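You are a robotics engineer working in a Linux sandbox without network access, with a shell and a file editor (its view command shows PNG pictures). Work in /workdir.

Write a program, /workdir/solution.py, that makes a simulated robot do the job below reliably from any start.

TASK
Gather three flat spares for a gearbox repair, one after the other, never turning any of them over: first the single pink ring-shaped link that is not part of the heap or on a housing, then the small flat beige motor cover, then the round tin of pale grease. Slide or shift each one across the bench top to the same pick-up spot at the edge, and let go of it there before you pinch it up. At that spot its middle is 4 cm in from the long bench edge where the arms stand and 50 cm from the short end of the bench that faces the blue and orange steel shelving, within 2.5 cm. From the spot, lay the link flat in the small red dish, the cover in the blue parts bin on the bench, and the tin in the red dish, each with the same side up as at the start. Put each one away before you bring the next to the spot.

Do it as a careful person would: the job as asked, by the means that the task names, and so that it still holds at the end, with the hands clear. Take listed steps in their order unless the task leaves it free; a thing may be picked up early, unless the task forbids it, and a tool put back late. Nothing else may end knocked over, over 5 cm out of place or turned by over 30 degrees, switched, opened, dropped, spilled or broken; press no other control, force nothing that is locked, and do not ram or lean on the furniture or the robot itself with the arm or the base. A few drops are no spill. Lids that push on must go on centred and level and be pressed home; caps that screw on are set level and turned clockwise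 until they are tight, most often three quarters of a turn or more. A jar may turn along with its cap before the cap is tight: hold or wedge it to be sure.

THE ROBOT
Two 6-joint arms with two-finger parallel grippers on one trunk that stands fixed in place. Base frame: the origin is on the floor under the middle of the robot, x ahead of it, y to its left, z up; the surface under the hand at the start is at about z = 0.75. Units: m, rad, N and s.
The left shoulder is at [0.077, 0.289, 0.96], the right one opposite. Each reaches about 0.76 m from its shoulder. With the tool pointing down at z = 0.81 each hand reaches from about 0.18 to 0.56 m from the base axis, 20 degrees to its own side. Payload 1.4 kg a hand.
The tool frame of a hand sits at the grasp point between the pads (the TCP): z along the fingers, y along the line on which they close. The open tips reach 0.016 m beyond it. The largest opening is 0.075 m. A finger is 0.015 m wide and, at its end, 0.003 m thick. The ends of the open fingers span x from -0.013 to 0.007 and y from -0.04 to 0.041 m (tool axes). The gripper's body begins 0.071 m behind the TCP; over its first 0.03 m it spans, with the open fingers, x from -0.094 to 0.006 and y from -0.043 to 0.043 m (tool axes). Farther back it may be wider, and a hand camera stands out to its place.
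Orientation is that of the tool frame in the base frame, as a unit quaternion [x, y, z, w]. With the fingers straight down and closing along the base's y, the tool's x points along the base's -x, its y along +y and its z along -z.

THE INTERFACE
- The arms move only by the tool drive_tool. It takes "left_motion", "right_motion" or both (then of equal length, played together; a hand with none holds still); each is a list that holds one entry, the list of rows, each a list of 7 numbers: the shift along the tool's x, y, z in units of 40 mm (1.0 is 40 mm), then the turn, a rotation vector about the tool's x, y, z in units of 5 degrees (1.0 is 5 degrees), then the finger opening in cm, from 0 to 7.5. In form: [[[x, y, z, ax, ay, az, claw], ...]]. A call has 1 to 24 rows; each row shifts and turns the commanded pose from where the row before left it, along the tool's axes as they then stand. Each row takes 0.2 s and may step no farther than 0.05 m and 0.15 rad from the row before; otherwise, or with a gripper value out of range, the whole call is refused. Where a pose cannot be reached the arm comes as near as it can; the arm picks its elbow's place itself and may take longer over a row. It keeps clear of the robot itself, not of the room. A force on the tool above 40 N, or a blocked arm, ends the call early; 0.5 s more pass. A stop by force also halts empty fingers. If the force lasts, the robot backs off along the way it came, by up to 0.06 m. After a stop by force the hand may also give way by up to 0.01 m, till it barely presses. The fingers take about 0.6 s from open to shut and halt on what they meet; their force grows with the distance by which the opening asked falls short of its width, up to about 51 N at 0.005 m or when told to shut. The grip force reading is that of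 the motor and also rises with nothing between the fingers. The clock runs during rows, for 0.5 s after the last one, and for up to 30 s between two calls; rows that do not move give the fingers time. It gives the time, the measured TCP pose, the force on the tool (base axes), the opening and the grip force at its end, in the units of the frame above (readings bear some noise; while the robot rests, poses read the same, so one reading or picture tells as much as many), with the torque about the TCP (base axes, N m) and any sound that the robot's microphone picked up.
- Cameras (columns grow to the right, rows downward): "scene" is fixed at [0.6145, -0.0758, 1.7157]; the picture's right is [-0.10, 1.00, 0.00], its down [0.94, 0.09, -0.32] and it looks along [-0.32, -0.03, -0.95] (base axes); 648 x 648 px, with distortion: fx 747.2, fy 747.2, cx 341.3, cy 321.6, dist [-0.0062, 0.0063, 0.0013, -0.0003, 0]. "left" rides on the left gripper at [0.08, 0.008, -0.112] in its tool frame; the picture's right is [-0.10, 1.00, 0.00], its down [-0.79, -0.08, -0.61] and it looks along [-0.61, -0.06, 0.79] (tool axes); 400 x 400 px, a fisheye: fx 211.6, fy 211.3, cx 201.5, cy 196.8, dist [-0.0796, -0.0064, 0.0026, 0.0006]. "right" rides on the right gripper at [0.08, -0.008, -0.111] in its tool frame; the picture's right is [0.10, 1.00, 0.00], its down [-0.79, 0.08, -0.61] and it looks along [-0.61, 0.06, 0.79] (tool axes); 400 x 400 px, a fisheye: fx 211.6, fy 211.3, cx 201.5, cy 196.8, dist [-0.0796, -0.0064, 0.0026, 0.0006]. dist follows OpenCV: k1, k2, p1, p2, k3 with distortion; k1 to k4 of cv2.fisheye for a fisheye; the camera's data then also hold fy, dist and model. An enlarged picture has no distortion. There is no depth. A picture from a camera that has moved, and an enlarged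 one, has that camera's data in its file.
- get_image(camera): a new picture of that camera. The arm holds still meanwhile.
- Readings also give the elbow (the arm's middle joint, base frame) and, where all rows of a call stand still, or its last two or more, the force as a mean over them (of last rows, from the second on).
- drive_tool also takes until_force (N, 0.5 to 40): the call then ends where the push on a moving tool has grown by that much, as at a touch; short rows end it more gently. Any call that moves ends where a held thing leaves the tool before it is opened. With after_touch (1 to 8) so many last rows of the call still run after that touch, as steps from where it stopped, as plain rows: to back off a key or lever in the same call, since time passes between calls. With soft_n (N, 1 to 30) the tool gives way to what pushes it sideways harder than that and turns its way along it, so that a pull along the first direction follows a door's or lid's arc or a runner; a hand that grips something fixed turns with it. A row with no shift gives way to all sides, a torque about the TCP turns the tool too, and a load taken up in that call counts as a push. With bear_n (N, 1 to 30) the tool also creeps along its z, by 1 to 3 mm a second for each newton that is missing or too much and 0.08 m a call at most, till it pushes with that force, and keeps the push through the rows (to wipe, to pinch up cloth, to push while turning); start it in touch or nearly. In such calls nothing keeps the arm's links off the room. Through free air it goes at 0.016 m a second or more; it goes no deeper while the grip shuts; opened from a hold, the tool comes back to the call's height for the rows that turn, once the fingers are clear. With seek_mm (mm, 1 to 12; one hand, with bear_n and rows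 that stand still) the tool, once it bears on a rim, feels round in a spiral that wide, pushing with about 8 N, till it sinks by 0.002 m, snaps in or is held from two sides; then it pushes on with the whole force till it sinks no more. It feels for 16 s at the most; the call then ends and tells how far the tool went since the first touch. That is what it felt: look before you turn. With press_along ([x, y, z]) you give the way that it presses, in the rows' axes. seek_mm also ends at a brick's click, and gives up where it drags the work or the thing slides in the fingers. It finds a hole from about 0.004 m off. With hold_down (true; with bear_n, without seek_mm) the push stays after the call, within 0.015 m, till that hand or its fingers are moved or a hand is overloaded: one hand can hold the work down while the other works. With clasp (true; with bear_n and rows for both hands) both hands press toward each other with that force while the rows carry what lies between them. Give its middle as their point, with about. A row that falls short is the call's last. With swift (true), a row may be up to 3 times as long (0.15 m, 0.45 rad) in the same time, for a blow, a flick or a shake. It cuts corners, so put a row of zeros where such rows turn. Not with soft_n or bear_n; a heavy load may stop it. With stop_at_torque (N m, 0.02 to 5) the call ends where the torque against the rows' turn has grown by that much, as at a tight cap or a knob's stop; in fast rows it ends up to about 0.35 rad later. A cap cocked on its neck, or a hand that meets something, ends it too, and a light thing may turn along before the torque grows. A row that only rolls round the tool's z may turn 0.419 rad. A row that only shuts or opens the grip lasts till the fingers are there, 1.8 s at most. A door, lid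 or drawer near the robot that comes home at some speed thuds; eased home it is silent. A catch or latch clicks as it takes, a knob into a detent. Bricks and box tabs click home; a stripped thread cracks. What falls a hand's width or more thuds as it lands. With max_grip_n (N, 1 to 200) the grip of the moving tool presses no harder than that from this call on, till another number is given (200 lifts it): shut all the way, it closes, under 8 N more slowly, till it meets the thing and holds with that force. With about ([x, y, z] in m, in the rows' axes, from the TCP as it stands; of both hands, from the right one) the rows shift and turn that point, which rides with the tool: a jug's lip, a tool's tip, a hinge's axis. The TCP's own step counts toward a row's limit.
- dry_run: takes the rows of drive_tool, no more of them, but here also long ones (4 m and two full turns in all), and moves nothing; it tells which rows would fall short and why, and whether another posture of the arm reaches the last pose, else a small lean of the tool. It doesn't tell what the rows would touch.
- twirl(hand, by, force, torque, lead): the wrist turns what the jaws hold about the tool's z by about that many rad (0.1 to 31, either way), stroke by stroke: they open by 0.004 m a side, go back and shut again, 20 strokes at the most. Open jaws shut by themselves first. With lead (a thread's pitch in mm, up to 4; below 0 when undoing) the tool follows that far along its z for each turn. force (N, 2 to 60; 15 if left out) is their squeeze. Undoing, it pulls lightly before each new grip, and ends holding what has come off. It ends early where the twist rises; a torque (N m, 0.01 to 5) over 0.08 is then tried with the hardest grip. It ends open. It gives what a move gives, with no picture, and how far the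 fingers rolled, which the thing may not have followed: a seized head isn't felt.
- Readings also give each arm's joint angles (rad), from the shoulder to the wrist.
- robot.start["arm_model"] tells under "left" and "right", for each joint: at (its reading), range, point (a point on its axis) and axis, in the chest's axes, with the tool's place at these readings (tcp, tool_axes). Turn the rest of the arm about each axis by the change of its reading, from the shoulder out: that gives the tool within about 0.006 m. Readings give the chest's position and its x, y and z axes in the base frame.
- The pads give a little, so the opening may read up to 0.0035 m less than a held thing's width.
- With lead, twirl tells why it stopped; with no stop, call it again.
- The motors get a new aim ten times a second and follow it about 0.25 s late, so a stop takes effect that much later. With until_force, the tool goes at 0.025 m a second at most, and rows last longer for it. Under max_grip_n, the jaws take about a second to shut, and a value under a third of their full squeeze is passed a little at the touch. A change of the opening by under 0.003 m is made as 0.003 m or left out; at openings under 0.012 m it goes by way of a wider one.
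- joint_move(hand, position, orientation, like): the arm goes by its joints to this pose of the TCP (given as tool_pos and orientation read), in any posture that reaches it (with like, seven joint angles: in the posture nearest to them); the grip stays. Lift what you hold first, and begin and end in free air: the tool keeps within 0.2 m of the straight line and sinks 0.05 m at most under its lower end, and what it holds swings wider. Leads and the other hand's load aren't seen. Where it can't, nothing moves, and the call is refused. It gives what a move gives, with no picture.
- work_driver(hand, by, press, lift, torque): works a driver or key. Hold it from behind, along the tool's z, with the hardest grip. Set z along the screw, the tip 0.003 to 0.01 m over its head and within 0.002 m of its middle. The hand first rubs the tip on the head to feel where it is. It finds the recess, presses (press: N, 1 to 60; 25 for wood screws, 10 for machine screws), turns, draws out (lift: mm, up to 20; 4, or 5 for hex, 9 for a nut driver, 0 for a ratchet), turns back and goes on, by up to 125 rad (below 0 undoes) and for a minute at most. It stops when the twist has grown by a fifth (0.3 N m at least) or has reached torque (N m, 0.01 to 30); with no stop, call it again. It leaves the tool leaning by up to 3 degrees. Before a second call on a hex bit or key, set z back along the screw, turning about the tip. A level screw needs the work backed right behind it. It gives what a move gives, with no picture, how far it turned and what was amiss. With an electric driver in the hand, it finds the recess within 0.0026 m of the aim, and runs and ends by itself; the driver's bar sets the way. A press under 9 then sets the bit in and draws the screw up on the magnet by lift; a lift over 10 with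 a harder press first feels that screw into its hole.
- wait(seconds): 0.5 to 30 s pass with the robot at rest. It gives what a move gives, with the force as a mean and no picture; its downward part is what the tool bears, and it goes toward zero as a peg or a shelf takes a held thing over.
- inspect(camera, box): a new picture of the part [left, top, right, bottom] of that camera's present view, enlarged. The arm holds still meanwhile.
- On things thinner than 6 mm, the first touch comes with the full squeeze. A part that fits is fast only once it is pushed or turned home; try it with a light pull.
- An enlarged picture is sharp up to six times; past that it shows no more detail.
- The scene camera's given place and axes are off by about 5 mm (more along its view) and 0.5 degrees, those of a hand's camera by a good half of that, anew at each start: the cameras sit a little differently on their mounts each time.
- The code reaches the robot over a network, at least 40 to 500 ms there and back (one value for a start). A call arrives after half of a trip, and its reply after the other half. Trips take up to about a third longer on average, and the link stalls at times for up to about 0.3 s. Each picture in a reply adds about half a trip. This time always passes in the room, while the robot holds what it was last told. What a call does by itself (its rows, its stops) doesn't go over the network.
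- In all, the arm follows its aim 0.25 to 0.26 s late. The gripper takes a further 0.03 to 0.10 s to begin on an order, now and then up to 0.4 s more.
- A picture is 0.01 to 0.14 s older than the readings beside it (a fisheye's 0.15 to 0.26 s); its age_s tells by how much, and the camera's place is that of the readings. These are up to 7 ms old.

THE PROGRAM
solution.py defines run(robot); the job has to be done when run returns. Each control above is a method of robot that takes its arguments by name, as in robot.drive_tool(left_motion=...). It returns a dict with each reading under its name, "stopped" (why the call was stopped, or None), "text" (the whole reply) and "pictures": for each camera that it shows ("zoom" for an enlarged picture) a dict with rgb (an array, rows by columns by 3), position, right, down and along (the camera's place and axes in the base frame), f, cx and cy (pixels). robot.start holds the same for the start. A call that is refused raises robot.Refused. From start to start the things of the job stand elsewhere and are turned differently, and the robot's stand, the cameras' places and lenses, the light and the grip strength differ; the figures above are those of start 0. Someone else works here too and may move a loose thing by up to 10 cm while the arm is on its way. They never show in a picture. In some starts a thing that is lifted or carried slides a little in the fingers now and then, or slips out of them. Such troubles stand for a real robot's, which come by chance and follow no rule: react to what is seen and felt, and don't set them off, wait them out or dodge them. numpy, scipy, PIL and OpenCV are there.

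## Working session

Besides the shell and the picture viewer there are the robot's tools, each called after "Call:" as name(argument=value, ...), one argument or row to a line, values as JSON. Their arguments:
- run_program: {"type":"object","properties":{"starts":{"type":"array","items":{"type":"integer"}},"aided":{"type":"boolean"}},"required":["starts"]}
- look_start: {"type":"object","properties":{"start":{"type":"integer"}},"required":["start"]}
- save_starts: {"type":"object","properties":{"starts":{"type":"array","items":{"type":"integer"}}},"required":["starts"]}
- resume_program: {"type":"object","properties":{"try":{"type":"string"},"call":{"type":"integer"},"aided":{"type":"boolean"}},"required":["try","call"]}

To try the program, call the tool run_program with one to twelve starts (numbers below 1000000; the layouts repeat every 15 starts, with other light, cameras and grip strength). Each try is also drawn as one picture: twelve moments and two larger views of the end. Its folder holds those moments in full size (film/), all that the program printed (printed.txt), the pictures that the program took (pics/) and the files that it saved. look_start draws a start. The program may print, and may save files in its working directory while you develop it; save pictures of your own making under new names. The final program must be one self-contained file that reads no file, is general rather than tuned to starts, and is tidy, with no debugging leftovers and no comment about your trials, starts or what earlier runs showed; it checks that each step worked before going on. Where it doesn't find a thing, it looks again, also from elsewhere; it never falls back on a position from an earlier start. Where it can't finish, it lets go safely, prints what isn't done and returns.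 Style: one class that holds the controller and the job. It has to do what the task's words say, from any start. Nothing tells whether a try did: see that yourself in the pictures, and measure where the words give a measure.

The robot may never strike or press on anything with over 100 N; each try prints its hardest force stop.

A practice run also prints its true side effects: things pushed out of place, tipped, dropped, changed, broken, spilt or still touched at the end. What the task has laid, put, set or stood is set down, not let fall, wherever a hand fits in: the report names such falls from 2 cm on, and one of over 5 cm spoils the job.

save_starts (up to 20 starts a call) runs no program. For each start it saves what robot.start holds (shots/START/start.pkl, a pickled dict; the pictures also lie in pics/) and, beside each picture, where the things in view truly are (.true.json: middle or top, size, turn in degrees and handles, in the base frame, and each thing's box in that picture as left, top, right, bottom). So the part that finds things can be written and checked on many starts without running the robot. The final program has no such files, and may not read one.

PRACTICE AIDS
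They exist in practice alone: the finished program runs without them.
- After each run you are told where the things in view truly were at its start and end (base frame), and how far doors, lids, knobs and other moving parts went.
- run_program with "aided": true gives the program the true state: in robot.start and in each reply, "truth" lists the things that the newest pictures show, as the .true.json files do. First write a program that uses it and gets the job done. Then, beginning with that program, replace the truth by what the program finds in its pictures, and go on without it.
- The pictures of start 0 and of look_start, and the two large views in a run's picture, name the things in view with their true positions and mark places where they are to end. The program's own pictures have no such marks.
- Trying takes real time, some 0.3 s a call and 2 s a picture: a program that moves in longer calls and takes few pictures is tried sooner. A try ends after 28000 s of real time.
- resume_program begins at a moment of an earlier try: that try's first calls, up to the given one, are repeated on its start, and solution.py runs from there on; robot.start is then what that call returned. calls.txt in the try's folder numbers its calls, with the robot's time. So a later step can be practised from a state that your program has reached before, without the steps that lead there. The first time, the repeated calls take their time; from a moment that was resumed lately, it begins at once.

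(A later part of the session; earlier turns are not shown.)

View /workdir/view/a.png

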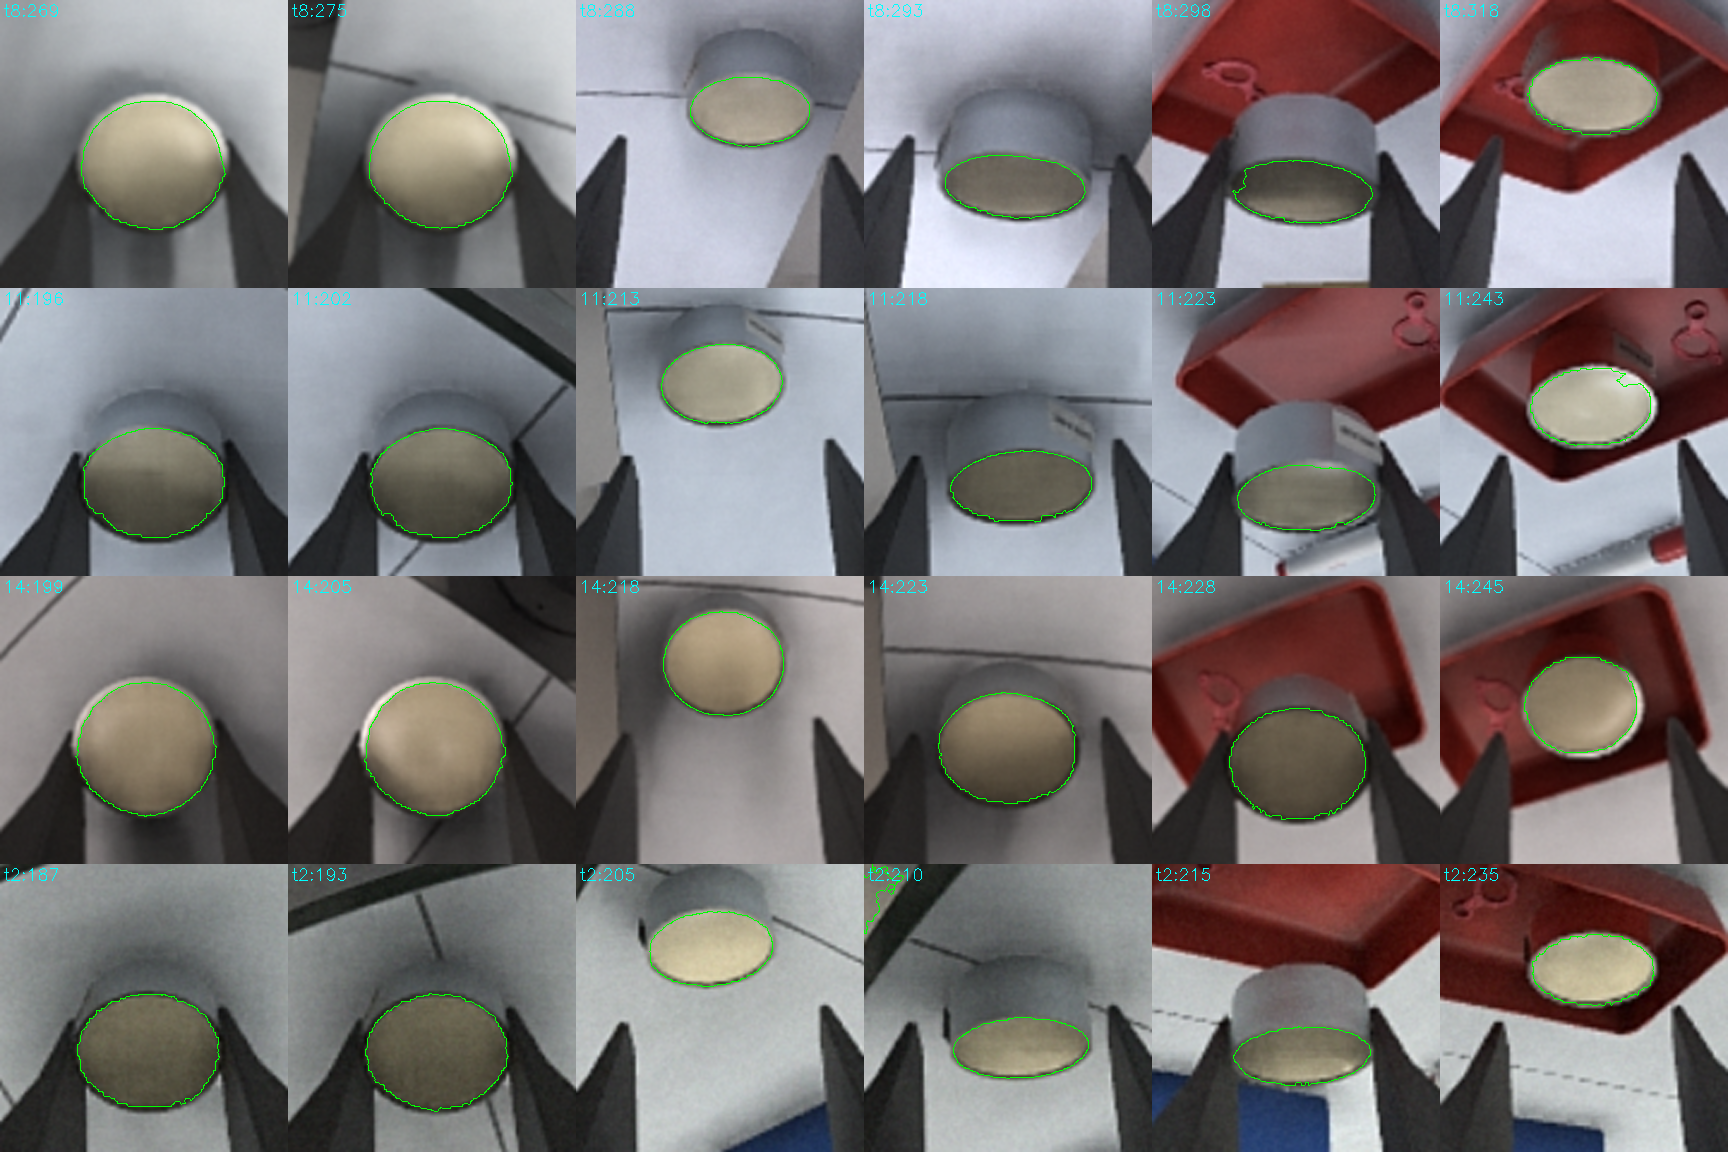

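```bash
cd /workdir && ls && wc -l p1_geometry.py p2_vision.py p3_job.py dev_tail.py && cat build.sh && cat p1_geometry.py
```

```text
build.sh
cases
cstat.py
dev_tail.py
dump_align.py
ed.py
err.pkl
exp_head.py
exp_pinch.py
fitdims.py
kin.py
lib.py
mkexp.py
old_solution_012.py
p1_geometry.py
p2_vision.py
p3_job.py
pic.py
pics
q.py
replay.py
runs
shots
solution.py
start0
summ.py
t_align.py
t_align2.py
t_align3.py
t_bend.py
t_ch.py
t_col.py
t_dark.py
t_e2.py
t_edge.py
t_err.py
t_held.py
t_link.py
t_note.py
t_plan.py
t_scene.py
t_share.py
t_tin.py
t_tin2.py
t_tips.py
t_touch.py
v0.py
v1.py
view
vw.py
  290 p1_geometry.py
  358 p2_vision.py
  591 p3_job.py
   77 dev_tail.py
 1316 total
#!/bin/bash
cd /workdir
cat p1_geometry.py <(echo) p2_vision.py <(echo) p3_job.py > lib.py
if [ "$1" = final ]; then cp lib.py solution.py; else cat lib.py dev_tail.py > solution.py; fi
python -c "import ast;ast.parse(open('solution.py').read())" && wc -l solution.py
"""Gather a link, a motor cover and a grease tin by way of a pick-up spot at the bench edge.

The scene camera maps the bench. Each hand camera is fitted to that map, which tells where the
fingertips truly are. All positions are in the frame of that map.

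A place (of a thing) is [x, y, z of its foot, yaw, side], where side is -1 for the mirror image.
A pose (of a hand) is [x, y, z of the fingertips, yaw, lean]. The hand's own axes are: toward the
heels of the wedge-shaped fingers, along the closing line, and up. A positive lean lifts the heels.
"""
import itertools
from types import SimpleNamespace

import cv2
import numpy as np
from scipy import ndimage
from scipy.optimize import least_squares
from scipy.spatial.transform import Rotation

# The job
ORDER = (("link", "dish"), ("cover", "bin"), ("tin", "dish"))
SPOT_FROM_EDGE = 0.04
SPOT_FROM_END = 0.50
SPOT_TOLERANCE = 0.011
STEPS_PER_SPARE = 12

# The robot and its bench; the shelving stands off the bench's end on the robot's right
BENCH_Z = 0.75
TRAVEL_Z = BENCH_Z + 0.105
FLOOR_THICKNESS = 0.004
WALL_THICKNESS = 0.003
SIDES = {"left": 1, "right": -1}
PLATE_FRONT, PLATE_TOP = 0.17, 0.895
TIP_IN_TOOL = np.array([0.0015, 0.0, 0.016])
TIP_CORNER_IN_TOOL = np.array([0.0066, 0.0, 0.0157])
SIGHT_IN_TOOL = np.array([-0.52, 0.0, 0.85])
TIP_HALF_WIDTH, TIP_THICKNESS = 0.0055, 0.0035
HAND_TO_TOOL = np.diag([-1.0, 1.0, -1.0])
FULL_OPENING = 0.075
RELEASE_OPENING = 0.007
MAX_ROWS, MAX_SHIFT, MAX_TURN = 24, 0.045, 0.14
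MAX_LAG, TOUCH_LAG = 0.016, 0.010
FREE_LAG = np.array([0.007, 0.007, 0.006, 0.03, 0.03])

# Poses of the left hand; the right hand takes their mirror images
PARK_POSE = np.array([0.25, 0.45, 0.985, 0.0, 0.0])
LOOK_POSES = np.array([[0.29, 0.33, 0.93, 0.0, 0.0], [0.31, 0.18, 0.91, -0.3, 0.0],
                       [0.42, 0.14, 0.98, 0.0, 0.5], [0.40, 0.0, 0.91, -0.4, 0.3]])

# Planning
LEANS = np.radians([-20, -10, 0, 6, 12, 17, 22, 28])
YAWS = np.radians(np.arange(-180, 180, 15))
SKEWS = np.radians([0, -11, 11, -22, 22])
HOVER = 0.035
CARRY_ROOM = 0.018
RISK_LIMIT = 9.0

# Seeing: the errors (shift, turn) of a hand's pose before and after calibration, and the overlap of a sure find
RAW_ERROR, FINE_ERROR = (0.02, 0.08), (0.006, 0.025)
SURE = 0.72


def rounded_box(length, width, radius, z, centre=(0.0, 0.0)):
    """Points round a level rectangle with rounded corners."""
    corners = []
    for quarter, sign in enumerate(((1, 1), (-1, 1), (-1, -1), (1, -1))):
        angle = (np.linspace(0, 1, 7) + quarter) * np.pi / 2
        middle = np.add(centre, np.multiply(sign, [length / 2 - radius, width / 2 - radius]))
        corners.append(middle + radius * np.c_[np.cos(angle), np.sin(angle)])
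    flat = np.vstack(corners)
    return np.c_[flat, np.full(len(flat), z)]


def disc(radius, z, centre=(0.0, 0.0)):
    return rounded_box(2 * radius, 2 * radius, radius, z, centre)


# size, foot, radius and height give a thing's bulk; body holds the corners of its coloured part.
# A spare is pinched across its width, turned by twist, hold ahead of its middle, with the tips at tip_height.
THINGS = {
    "dish": SimpleNamespace(
        size=(0.100, 0.070), foot=(0.086, 0.056), radius=0.007, height=0.025, hollow=True,
        body=np.vstack([rounded_box(0.0995, 0.0695, 0.006, 0.025), rounded_box(0.086, 0.056, 0.006, 0)])),
    "bin": SimpleNamespace(
        size=(0.200, 0.150), foot=(0.192, 0.142), radius=0.007, height=0.075, hollow=True,
        body=np.vstack([rounded_box(0.199, 0.149, 0.006, 0.075), rounded_box(0.191, 0.141, 0.006, 0)])),
    "link": SimpleNamespace(
        size=(0.030, 0.0166), foot=(0.030, 0.0166), radius=0.004, height=0.003, hollow=False,
        body=np.vstack([disc(0.0039, 0.0015, (-0.0109, 0.0044)), disc(0.0027, 0.0015, (0.0121, 0.0056)),
                        disc(0.0074, 0.0015, (0.0030, -0.0009)), disc(0.0074, 0.0015, (0.0052, 0.0007))]),
        twist=0.25, hold=0.004, tip_height=0.0, opening=0.028, leeway=(0.002, 0.004), grip=5, lean_cost=15.0,
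        leans=LEANS[:-1]),
    "cover": SimpleNamespace(
        size=(0.056, 0.036), foot=(0.056, 0.036), radius=0.004, height=0.012, hollow=False,
        body=np.vstack([rounded_box(0.052, 0.035, 0.002, z) for z in (0.0045, 0.012)]),
        twist=0.0, hold=0.0, tip_height=0.003, opening=0.052, leeway=(0.006, 0.006), grip=6, lean_cost=2.0,
        leans=LEANS),
    "tin": SimpleNamespace(
        size=(0.042, 0.042), foot=(0.042, 0.042), radius=0.021, height=0.020, hollow=False,
        body=disc(0.020, 0.0194),
        twist=0.0, hold=0.0, tip_height=0.008, opening=0.056, leeway=(0.004, 0.005), grip=7, lean_cost=2.0,
        leans=LEANS),
}
DISH_FLOOR, DISH_MOUTH = rounded_box(0.086, 0.056, 0.006, 0.006), rounded_box(0.092, 0.062, 0.006, 0.025)


# ---------------------------------------------------------------- geometry

def wrap(angle):
    return (angle + np.pi) % (2 * np.pi) - np.pi


def heading(yaw):
    return np.stack([np.cos(yaw), np.sin(yaw)], axis=-1)


def distance(a, b):
    """The level distance between two points, places or poses."""
    return float(np.hypot(a[0] - b[0], a[1] - b[1]))


def at_height(pose, z):
    return np.r_[pose[:2], z, pose[3:]]


def raised(pose, by):
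    return at_height(pose, pose[2] + by)


def put(points, place):
    """Points of a thing, from its own frame to the map."""
    cos, sin = heading(place[3])
    return (points * [1, place[4], 1]) @ np.array([[cos, sin, 0], [-sin, cos, 0], [0, 0, 1]]) + place[:3]


def hand_axes(poses):
    """The hand's axes as matrix columns, for one pose or many."""
    return Rotation.from_euler("ZY", np.asarray(poses)[..., 3:5] * [1, -1]).as_matrix()


def hand_points(gap):
    """Points that outline the fingers, the gripper's body and its camera, in the hand's axes."""
    points = []
    for up in (0, 0.005, 0.010, 0.015, 0.021, 0.028, 0.036, 0.045, 0.055, 0.066, 0.082):
        heel = np.interp(up, (0, 0.045, 0.057, 0.066), (TIP_HALF_WIDTH, 0.048, 0.064, 0.096))
        thickness = np.interp(up, (0, 0.027, 0.066, 0.082), (0.003, 0.0075, 0.029, 0.034))
        for ahead in np.linspace(-TIP_HALF_WIDTH, heel, 2 + int(heel / 0.012)):
            for across in (gap / 2, gap / 2 + thickness):
                points += [(ahead, across, up), (ahead, -across, up)]
    points += itertools.product(np.linspace(-0.006, 0.096, 7), np.linspace(-0.047, 0.047, 7), (0.082,))
    points += itertools.product((-0.112, -0.094, -0.075), (-0.026, 0.026), (0.122, 0.145))
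    return np.array(points)


def in_hand(pose, place):
    """A place as seen from the fingertips, in level axes that turn with the hand."""
    cos, sin = heading(pose[3])
    x, y, z = place[:3] - pose[:3]
    return np.array([x * cos + y * sin, y * cos - x * sin, z, place[3] - pose[3], place[4]])


def under_hand(pose, held):
    """The place of a held spare; the reverse of in_hand."""
    return np.r_[put(held[None, :3], np.r_[pose[:4], 1])[0], pose[3] + held[3], held[4]]


def load_outline(poses, name, held):
    """For each pose, points that cover the foot of a held spare."""
    thing = THINGS[name]
    rim = rounded_box(*thing.size, thing.radius, 0)[::2]
    foot = np.vstack([rim, (rim + np.roll(rim, 1, axis=0)) / 2, rim[::2] / 2, np.zeros(3)])
    return poses[:, None, :3] + put(foot, held) @ hand_axes(poses * [1, 1, 1, 1, 0]).transpose(0, 2, 1)


def outline(poses, name, gap, held):
    """For each pose, points that outline the hand and the spare that it holds, if any."""
    points = poses[:, None, :3] + hand_points(gap) @ hand_axes(poses).transpose(0, 2, 1)
    return points if held is None else np.concatenate([points, load_outline(poses, name, held)], axis=1)


def box_distance(points, place, half_length, half_width, radius):
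    """The level distance from a rounded rectangle at a place; below zero inside."""
    cos, sin = heading(place[3])
    x, y = points[..., 0] - place[0], points[..., 1] - place[1]
    along = np.abs(x * cos + y * sin) - half_length + radius
    across = np.abs(y * cos - x * sin) - half_width + radius
    return prism_distance(along, across) - radius


def prism_distance(beside, above):
    return np.hypot(np.maximum(beside, 0), np.maximum(above, 0)) + np.minimum(np.maximum(beside, above), 0)


def lies_in(points, container, place):
    thing = THINGS[container]
    return box_distance(np.asarray(points), place, thing.size[0] / 2, thing.size[1] / 2, thing.radius) < 0


def room_for(poses, points, places):
    """For each pose, the distance of its points from the nearest thing or container wall; below zero within."""
    room = np.full(len(poses), 0.05)
    for name, place in places.items():
        thing = THINGS[name]
        near = np.linalg.norm(poses[:, :2] - place[:2], axis=1) < thing.size[0] + 0.1
        low = points[near][:, points[..., 2].min(axis=0) < place[2] + thing.height + 0.03]
        if low.size:
            up = low[..., 2] - place[2]
            inside = (lies_in(poses[near], name, place) & thing.hollow)[:, None]
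            share = np.where(inside, np.clip(up / thing.height, 0, 1), 1)
            halves = [(foot + (top - foot) * share) / 2 for foot, top in zip(thing.foot, thing.size)]
            beside = box_distance(low, place, *halves, thing.radius)
            beside = np.where(inside, -beside - WALL_THICKNESS, beside)
            room[near] = np.minimum(room[near], prism_distance(beside, up - thing.height).min(axis=1))
    return room


def has_moved(name, place, other, by):
    """Whether two places of a thing differ by more than a distance, at its middle or by a turn at its ends."""
    symmetry = {"link": 1, "tin": 0}.get(name, 2)
    turn = abs(wrap(symmetry * (place[3] - other[3]))) / max(symmetry, 1)
    return max(distance(place, other), turn * THINGS[name].size[0] / 2) > by


def pinch_pose(name, place, yaw, lean):
    """The hand's pose for pinching a spare at a place; leaning tips meet a thin one only near their low corner."""
    thing = THINGS[name]
    corner = 1.75 * TIP_HALF_WIDTH * lean - 0.001 if thing.tip_height == 0 else 0
    z = place[2] + thing.tip_height + TIP_HALF_WIDTH * abs(np.sin(lean))
    return np.r_[place[:2] + thing.hold * heading(place[3]) + corner * heading(yaw), z, yaw, lean]


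def poses_over(points, yaws, lean, held):
    """The hand's poses, at each of the yaws, that bring the foot of a held spare to each of the points."""
    offsets = np.array([put(held[None, :3], np.array([0, 0, 0, yaw, 1]))[0] for yaw in yaws])
    tips = (np.atleast_2d(points)[:, None] - offsets).reshape(-1, 3)
    return np.c_[tips, np.resize(yaws, len(tips)), np.full(len(tips), lean)]


def between(start, end, step):
    """Evenly spaced poses after start, up to end; a turn counts as much as a shift at 0.12 m."""
    change = end - start
    count = int(max(np.linalg.norm(change[:3]), 0.12 * np.linalg.norm(change[3:])) / step) + 1
    return start + np.outer(np.arange(1, count + 1) / count, change)


def shortfall(value, wanted, unit):
    """A cost that grows as a value falls short of what is wanted."""
    return (np.maximum(wanted - value, 0) / unit) ** 2


def aloft(poses):
    """Poses brought up to the height of travel, with the heels no lower than the tips."""
    return np.maximum(poses, [-np.inf, -np.inf, TRAVEL_Z, -np.inf, 0])


def arm_shape(model, chest):
    """The lengths and the wrist's limit that decide an arm's reach, from its joint model."""
    points, axes = np.array(model["point"]), np.array(model["axis"])
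    wrist = points[6] + axes[6] * ((points[5] - points[6]) @ axes[6])
    links = np.array([points[3] - points[1], points[4] - points[3], wrist - points[4]])
    lengths = np.linalg.norm(links, axis=1)
    return SimpleNamespace(
        base=points[0, :2] + chest[:2],
        shoulder=(distance(points[1], points[0]), points[1, 2] + chest[2]),
        lengths=lengths,
        wrist=HAND_TO_TOOL @ (np.array(model["tool_axes"]) @ (wrist - model["tcp"]) - TIP_IN_TOOL),
        max_bend=np.arccos(links[1] @ links[2] / lengths[1:].prod()) + model["range"][4][1] - model["at"][4])


def posture(arm, poses):
    """For each pose: the share of its full length to which an arm stretches, and its wrist's bend and roll."""
    shape, axes = arm.shape, arm.turn.T @ hand_axes(poses)
    upper, fore, last = shape.lengths
    wrist = poses[:, :3] - arm.shift + axes @ shape.wrist
    outward = wrist[:, :2] - shape.base
    radius = np.linalg.norm(outward, axis=1)
    tilt = np.arctan2((axes[:, :2, 2] * outward).sum(axis=1) / radius, axes[:, 2, 2])
    out, up = radius + last * np.sin(tilt) - shape.shoulder[0], wrist[:, 2] + last * np.cos(tilt) - shape.shoulder[1]
    span = np.hypot(out, up)
    dip = np.arccos(np.minimum((fore ** 2 + span ** 2 - upper ** 2) / (2 * fore * span), 1)) - np.arctan2(up, out)
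    yaws = poses[:, 3] - np.arctan2(arm.turn[1, 0], arm.turn[0, 0])
    return span / (upper + fore), np.pi / 2 + tilt - dip, yaws - np.arctan2(outward[:, 1], outward[:, 0])


def strain(arm, poses, rise):
    """For each pose, a cost for coming near the arm's limits: there, after a plumb rise, or aloft."""
    stretch, _, roll = posture(arm, poses)
    bend = posture(arm, poses + [0, 0, rise, 0, 0])[1]
    return (shortfall(1 - stretch, 0.07, 0.02) + shortfall(1 - posture(arm, aloft(poses))[0], 0.04, 0.015)
            + shortfall(arm.shape.max_bend - bend, 0.13, 0.025)
            + shortfall(-np.abs(roll), -np.radians(92), np.radians(7)))
```

```bash
cd /workdir && cat p2_vision.py
```

```text
# ---------------------------------------------------------------- pictures

def make_view(picture):
    """A picture with its lens, its pose and its colours measured against the bench top's."""
    view = SimpleNamespace(
        position=np.array(picture["position"], float),
        axes=Rotation.from_matrix(np.column_stack([picture[k] for k in ("right", "down", "along")])).as_matrix(),
        focal=np.array([picture["f"], picture.get("fy", picture["f"])], float),
        centre=np.array([picture["cx"], picture["cy"]], float) - 0.5,
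        fisheye=picture.get("model") == "fisheye",
        dist=np.array(picture.get("dist", np.zeros(5)), float))
    colour = np.log(np.asarray(picture["rgb"], np.float32) + 4)
    colour -= bench_colour(view, colour)
    view.red, view.blue = colour[..., 0] - colour[..., 1], colour[..., 2] - colour[..., 1]
    view.light, view.white = np.exp(colour.max(axis=2)), np.exp(colour.min(axis=2))
    view.tint = np.hypot(view.red, view.blue)
    view.dark = (view.tint < 0.22) & (view.light < 0.42)
    return view


def bench_colour(view, colour):
    """The typical logarithmic colour of the well-lit bench top in a picture."""
    rows, columns = np.mgrid[2:colour.shape[0]:5, 2:colour.shape[1]:5].reshape(2, -1)
    hits = on_level(view, np.c_[columns, rows], BENCH_Z)
    near = (hits[:, 0] > 0.2) & (hits[:, 0] < 0.75) & (np.abs(hits[:, 1]) < 0.5)
    samples = colour[rows, columns][near if near.sum() > 100 else slice(None)]
    white = np.zeros(3, np.float32)
    for spread in (0.38, 0.12):
        plain = samples[np.ptp(samples - white, axis=1) < spread]
        if len(plain) < 20:
            break
        white = np.median(plain[plain[:, 1] >= np.percentile(plain[:, 1], 60)], axis=0)
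    return white


def project(view, points):
    """The pixels at which points of the map appear."""
    local = (np.atleast_2d(points) - view.position) @ view.axes
    if view.fisheye:
        radius = np.hypot(local[:, 0], local[:, 1]) + 1e-12
        angle = np.arctan2(radius, local[:, 2])
        bent = angle * np.polyval([*view.dist[::-1], 1], angle ** 2)
        flat = local[:, :2] * (bent / radius)[:, None]
    else:
        flat = cv2.projectPoints(local, np.zeros(3), np.zeros(3), np.eye(3), view.dist)[0][:, 0]
    return flat * view.focal + view.centre


def rays(view, pixels):
    """Unit directions in the map through pixels."""
    if len(pixels) == 0:
        return np.zeros((0, 3))
    flat = (np.asarray(pixels, float) - view.centre) / view.focal
    if view.fisheye:
        angle = bent = np.hypot(flat[:, 0], flat[:, 1]) + 1e-12
        for _ in range(12):
            angle = bent / np.polyval([*view.dist[::-1], 1], np.minimum(angle, 1.6) ** 2)
        local = np.c_[flat * (np.sin(angle) / bent)[:, None], np.cos(angle)]
    else:
        local = np.c_[cv2.undistortPoints(flat[:, None], np.eye(3), view.dist)[:, 0], np.ones(len(flat))]
    return local / np.linalg.norm(local, axis=1, keepdims=True) @ view.axes.T


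def on_level(view, pixels, z):
    """Where the rays through pixels meet a level; far off for those that do not."""
    directions = rays(view, pixels)
    return view.position + directions * ((z - view.position[2]) / np.minimum(directions[:, 2], -1e-3))[:, None]


def move_view(view, pivot, shift, turn):
    view.position, view.axes = pivot + shift + turn @ (view.position - pivot), turn @ view.axes


def box_round(view, point, half):
    """The square part of a picture that shows what lies within a distance of a point."""
    limits = np.array(view.light.shape[::-1]) - 1
    reach = min(half * view.focal[0] / np.linalg.norm(point - view.position), limits.min() / 2)
    middle = np.clip(project(view, point)[0], reach, limits - reach)
    return [int(value) for value in (*(middle - reach), *(middle + reach))]


def sample(image, pixels, beyond):
    return ndimage.map_coordinates(image, [pixels[:, 1], pixels[:, 0]], order=1, cval=beyond, output=float)


def hull_of(corners, eye):
    """Those corners of a convex body that make its outline as seen from above, in order."""
    offsets = corners - eye
    return corners[cv2.convexHull(np.float32(offsets[:, :2] / offsets[:, 2:]), returnPoints=False)[:, 0]]


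def miss_angles(corners, eye, directions):
    """By what angle each ray passes a convex body; below zero where it hits."""
    offsets = hull_of(corners, eye) - eye
    normals = np.cross(offsets, np.roll(offsets, 1, axis=0))
    lengths = np.linalg.norm(normals, axis=1)
    normals = normals[lengths > 1e-9] / lengths[lengths > 1e-9, None]
    normals *= -np.sign(normals @ offsets.mean(axis=0))[:, None]
    return (directions @ normals.T).max(axis=1)


def contour_of(view, body, place):
    """Pixels round a convex body at a place, also beyond the picture."""
    hull = hull_of(put(body, place), view.position)
    border = np.linspace(hull, np.roll(hull, -1, axis=0), 4, endpoint=False, axis=1).reshape(-1, 3)
    return np.float32(np.clip(project(view, border), -2000, 2000))


def mask_of(view, contour):
    return cv2.fillPoly(np.zeros(view.light.shape, np.uint8), [np.int32(np.round(contour * 16))], 1, shift=4) > 0


def silhouette(view, body, place):
    return mask_of(view, contour_of(view, body, place))


def colour_match(view, name, places):
    """An image that exceeds 1 where a pixel has the thing's colour."""
    red, blue = view.red, view.blue
    if name == "bin":
        return np.where(blue > 0.1, blue - red, 0) / 0.4
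    if name in ("dish", "link"):
        redness = np.where(blue > -0.5 * red - 0.05, red, 0)
        if name == "dish":
            return redness / 0.33
        match = redness / 0.18
        if "dish" in places:
            match[ndimage.binary_dilation(silhouette(view, THINGS["dish"].body, places["dish"]), np.ones((3, 3)))] = 0
            floor = silhouette(view, DISH_FLOOR, places["dish"]) & silhouette(view, DISH_MOUTH, places["dish"])
            floor &= red > 0.5
            if floor.any():
                match[floor] = (cv2.GaussianBlur(blue, (0, 0), 0.6)[floor] - np.median(blue[floor])) / 0.055
        return match
    yellowness = np.where((blue < 0.03 - red) & (view.light > 0.3), red - blue, 0)
    if name == "cover":
        on_blue = "bin" in places and silhouette(view, THINGS["bin"].body, places["bin"])
        return yellowness / np.where(on_blue, 0.14, 0.32)
    deep = cv2.dilate(cv2.erode(np.uint8(yellowness > 0.38), np.ones((3, 3))), np.ones((9, 9))) > 0
    return np.where(deep, 0, yellowness) / 0.14


def colour_blobs(view, name, places):
    """The patches of a thing's colour: each one's mask, and the part of its border that is in plain sight."""
    match = np.float32(colour_match(view, name, places))
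    labels, _ = ndimage.label(match > 1, np.ones((3, 3)))
    unclear = cv2.dilate(np.uint8(view.dark), np.ones((5, 5)), borderType=cv2.BORDER_CONSTANT, borderValue=1)
    for label, (rows, columns) in enumerate(ndimage.find_objects(labels), 1):
        if np.count_nonzero(labels[rows, columns] == label) < 20:
            continue
        window = np.s_[max(rows.start - 2, 0):rows.stop + 2, max(columns.start - 2, 0):columns.stop + 2]
        own = np.where(np.isin(labels[window], (0, label)), np.minimum(match[window], 2), 0)
        fine = cv2.resize(np.float32(own), None, fx=4, fy=4, interpolation=cv2.INTER_LINEAR) > 1
        contours = cv2.findContours(np.uint8(fine), cv2.RETR_EXTERNAL, cv2.CHAIN_APPROX_NONE)[0]
        if not contours:
            continue
        contour = max(contours, key=len)
        if name == "link":
            contour = cv2.convexHull(contour)
        border = (contour[:, 0] + 0.5) / 4 - 0.5 + [window[1].start, window[0].start]
        mask = mask_of(view, border)
        plain = border if name in ("link", "tin") else border[sample(unclear, border, 1) < 0.5]
        if len(plain) >= 6:
            yield SimpleNamespace(mask=mask, border=border, plain=plain[::1 + len(plain) // 80],
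                                  solidity=np.mean(match[mask] > 1))


def fit_place(view, name, guess, pixels):
    """The place near a guess at which a thing's outline runs through the pixels, and the misfit in pixels."""
    directions = rays(view, pixels)

    def place_for(change):
        return guess + [change[0], change[1], 0, change[2], 0]

    def misfit(change):
        angles = miss_angles(put(THINGS[name].body, place_for(change)), view.position, directions)
        return np.r_[angles * view.focal[0], change * [30, 30, 1]]

    fit = least_squares(misfit, np.zeros(3), loss="soft_l1", x_scale=[0.005, 0.005, 0.2], max_nfev=25)
    return place_for(fit.x * [1, 1, name != "tin"]), float(np.mean(np.abs(fit.fun[:-3])))


def overlap(view, name, place, blob):
    """How well a blob and a thing at a place cover each other, from 0 to 1, leaving out what is hidden."""
    expected = silhouette(view, THINGS[name].body, place)
    seen = np.count_nonzero(expected & blob.mask)
    if seen < 0.4 * np.count_nonzero(expected):
        return 0.0
    return seen / np.count_nonzero(blob.mask | (expected & ~view.dark))


def container_at(point, places):
    """The name of the container that a point lies in, or None."""
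    return next((name for name, place in places.items() if THINGS[name].hollow and lies_in(point, name, place)), None)


def find(view, name, places):
    """The blobs near the robot that may be a thing, each with the place that fits it best.

    overlap tells how well they cover each other, and share how much of the thing would be in sight there.
    """
    thing = THINGS[name]
    for blob in colour_blobs(view, name, places):
        flat = on_level(view, blob.border, BENCH_Z + thing.height)
        middle, sides, angle = cv2.minAreaRect(np.float32(flat[:, :2]))
        if not (0.15 < middle[0] < 0.8 and abs(middle[1]) < 0.5 and 0.6 < max(sides) / thing.size[0] < 1.7):
            continue
        if name == "link" and blob.solidity > 0.92:
            continue
        yaw = np.radians(angle + 90 * (sides[0] < sides[1]))
        turns = {"link": (0, np.pi), "tin": (0,)}.get(name, (0, np.pi / 2))
        z = BENCH_Z + FLOOR_THICKNESS * bool(not thing.hollow and container_at(middle, places))
        fits = [fit_place(view, name, np.array([*middle, z, yaw + turn, side]), blob.plain)
                for turn in turns for side in ((1, -1) if name == "link" else (1,))]
        blob.place = min(fits, key=lambda fit: fit[1])[0]
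        blob.overlap = overlap(view, name, blob.place, blob)
        contour = contour_of(view, thing.body, blob.place)
        blob.share = np.count_nonzero(mask_of(view, contour) & ~view.dark) / cv2.contourArea(contour)
        yield blob


def trace_edge(view, starts, way):
    """Pixels at which the bench top ends, going from each start along a way."""
    shares = np.linspace(0, 1, int(np.linalg.norm(way) / 0.0005))
    pixels = []
    for start in starts:
        path = project(view, np.c_[start + np.outer(shares, way), np.full(len(shares), BENCH_Z)])
        run = np.r_[0, np.cumsum(np.linalg.norm(np.diff(path, axis=0), axis=1))]
        path = np.stack([np.interp(np.arange(0, run[-1], 0.5), run, axis) for axis in path.T], axis=1)
        if len(path) < 40:
            continue
        white = np.where(sample(view.tint, path, 1) < 0.3, sample(view.white, path, np.nan), np.nan)
        windows = np.lib.stride_tricks.sliding_window_view(white, 24)
        inner, outer = windows[:, :8].min(axis=1), windows[:, 13:].max(axis=1)
        drops = np.nonzero((inner > 0.6) & (outer < 0.84 * inner) & np.isfinite(windows).all(axis=1))[0]
        if len(drops):
            fall = windows[drops[0], 6:18]
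            half = (fall[0] + fall.min()) / 2
            step = int(np.argmax(fall < half))
            past = (half - fall[step]) / max(fall[step - 1] - fall[step], 1e-6)
            index = drops[0] + 6 + step
            pixels.append(path[index] + past * (path[index - 1] - path[index]))
    return np.reshape(pixels, (-1, 2))


def in_line(along, across, max_slope, band):
    """The mask of the points on the straight line that most of them keep to; empty if these are few."""
    best = np.zeros(len(along), bool)
    for i, j in itertools.combinations(range(0, len(along), 1 + len(along) // 60), 2):
        if abs(along[j] - along[i]) > 0.04:
            slope = (across[j] - across[i]) / (along[j] - along[i])
            close = np.abs(across - across[i] - slope * (along - along[i])) < band
            if abs(slope) < max_slope and close.sum() > best.sum():
                best = close
    return best & (best.sum() >= 8)


def long_edge_pixels(view, edge=None):
    """Pixels on the straight bench edge at which the arms stand; near that edge, once it is known."""
    pixels = trace_edge(view, [(0.42, y) for y in np.arange(-0.46, 0.5, 0.012)], np.array([-0.28, 0]))
    pixels = pixels[np.abs(on_level(view, pixels, PLATE_TOP)[:, 0] - PLATE_FRONT) > 0.012]
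    if edge is not None:
        pixels = pixels[np.abs((on_level(view, pixels, BENCH_Z) - edge[0])[:, :2] @ edge_axes(edge)[0]) < 0.02]
    points = on_level(view, pixels, BENCH_Z)
    return pixels[in_line(points[:, 1], points[:, 0], 0.2, 0.003)]


def find_long_edge(views):
    """Two points of the bench edge at which the arms stand, or None."""
    points = np.vstack([on_level(view, long_edge_pixels(view), BENCH_Z) for view in views])
    points = points[in_line(points[:, 1], points[:, 0], 0.1, 0.004)]
    if len(points) < 40:
        return None
    line = np.polyfit(points[:, 1], points[:, 0], 1)
    return np.array([[np.polyval(line, y), y, BENCH_Z] for y in (-0.3, 0.3)])


def edge_axes(edge):
    """Unit directions into the bench and along its long edge, to the left."""
    along = (edge[1] - edge[0])[:2] / distance(edge[1], edge[0])
    return np.array([along[1], -along[0]]), along


def find_corner(views, edge):
    """Where the long edge meets the short end on the robot's right, or None."""
    inward, along = edge_axes(edge)
    starts = [edge[0, :2] + inset * inward for inset in np.arange(0.02, 0.25, 0.008)]
    points = np.vstack([on_level(view, trace_edge(view, starts, -0.45 * along), BENCH_Z) for view in views])
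    offsets = points[:, :2] - edge[0, :2]
    offsets = offsets[in_line(offsets @ inward, offsets @ along, 0.05, 0.006)]
    if len(offsets) < 18:
        return None
    return edge[0, :2] + along * np.mean(offsets @ along)


def borders_like(view, name, places):
    """The rays through the plain border of each blob that has about the colour and the size of a thing."""
    area = np.count_nonzero(silhouette(view, THINGS[name].body, places[name]))
    return [rays(view, blob.plain) for blob in colour_blobs(view, name, places)
            if 0.15 * area < np.count_nonzero(blob.mask) < 2.2 * area]


def fit_camera(view, pivot, places, edge, spread):
    """The shift and the turn about a pivot that make a view agree with the map, and the landmarks that agree.

    spread is the shift and the turn to be expected. Landmarks are matched anew as the fit gets finer.
    """
    bodies = {name: put(THINGS[name].body, place) for name, place in places.items()}
    sights = {name: borders_like(view, name, places) for name in places}
    if edge is not None and len(pixels := long_edge_pixels(view, edge)):
        sights["edge"] = [rays(view, pixels)]

    def misses(change, name, directions):
        turn = Rotation.from_rotvec(change[3:]).as_matrix()
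        eye = pivot + change[:3] + turn @ (view.position - pivot)
        if name in bodies:
            return miss_angles(bodies[name], eye, directions @ turn.T) * view.focal[0]
        normal = np.cross(*(edge - eye))
        return directions @ turn.T @ normal / np.linalg.norm(normal) * view.focal[0]

    def misfit(change, matches, scale):
        every = [misses(change, *match) / scale for match in matches.items()]
        damped = [np.sign(miss) * np.sqrt(np.log1p(miss ** 2) * 24 / max(len(miss), 30)) for miss in every]
        return np.concatenate([*damped, change / np.repeat(spread, 3)])

    change = np.zeros(6)
    for gate, scale in ((32, 8), (9, 3), (3, 1.2), (1, 0.7)):
        matches = {}
        for name, borders in sights.items():
            offsets = [np.percentile(np.abs(misses(change, name, border)), 35) for border in borders]
            if min(offsets, default=gate) < gate:
                matches[name] = borders[np.argmin(offsets)]
        steps = np.repeat([0.005, 0.03], 3)
        change = least_squares(misfit, change, args=(matches, scale), x_scale=steps, max_nfev=20).x
    return change[:3], Rotation.from_rotvec(change[3:]).as_matrix(), list(matches)


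def camera_from_fingertips(view, tool_axes, gap):
    """The hand camera's position in its tool frame, from the two fingertips in its picture, or None."""
    labels, _ = ndimage.label(cv2.morphologyEx(np.uint8(view.dark), cv2.MORPH_OPEN, np.ones((3, 3))))
    rows, columns = np.nonzero(np.isin(labels, labels[-1][labels[-1] > 0]))
    if len(rows) < 100:
        return None
    directions = rays(view, np.c_[columns, rows]) @ tool_axes
    pitch = np.arctan2(directions[:, 0], directions[:, 2])
    across = directions[:, 1] / np.hypot(directions[:, 0], directions[:, 2])
    tips = []
    for finger in (across < 0, across > 0):
        if finger.sum() < 50:
            return None
        end = finger & (pitch > pitch[finger].max() - 0.006)
        tips.append((pitch[finger].max(), across[end].mean()))
    (pitch_a, across_a), (pitch_b, across_b) = tips
    if abs(pitch_a - pitch_b) > 0.015:
        return None
    reach, pitch = (gap + TIP_THICKNESS) / (across_b - across_a), (pitch_a + pitch_b) / 2
    return TIP_CORNER_IN_TOOL - reach * np.array([np.sin(pitch), (across_a + across_b) / 2, np.cos(pitch)])
```

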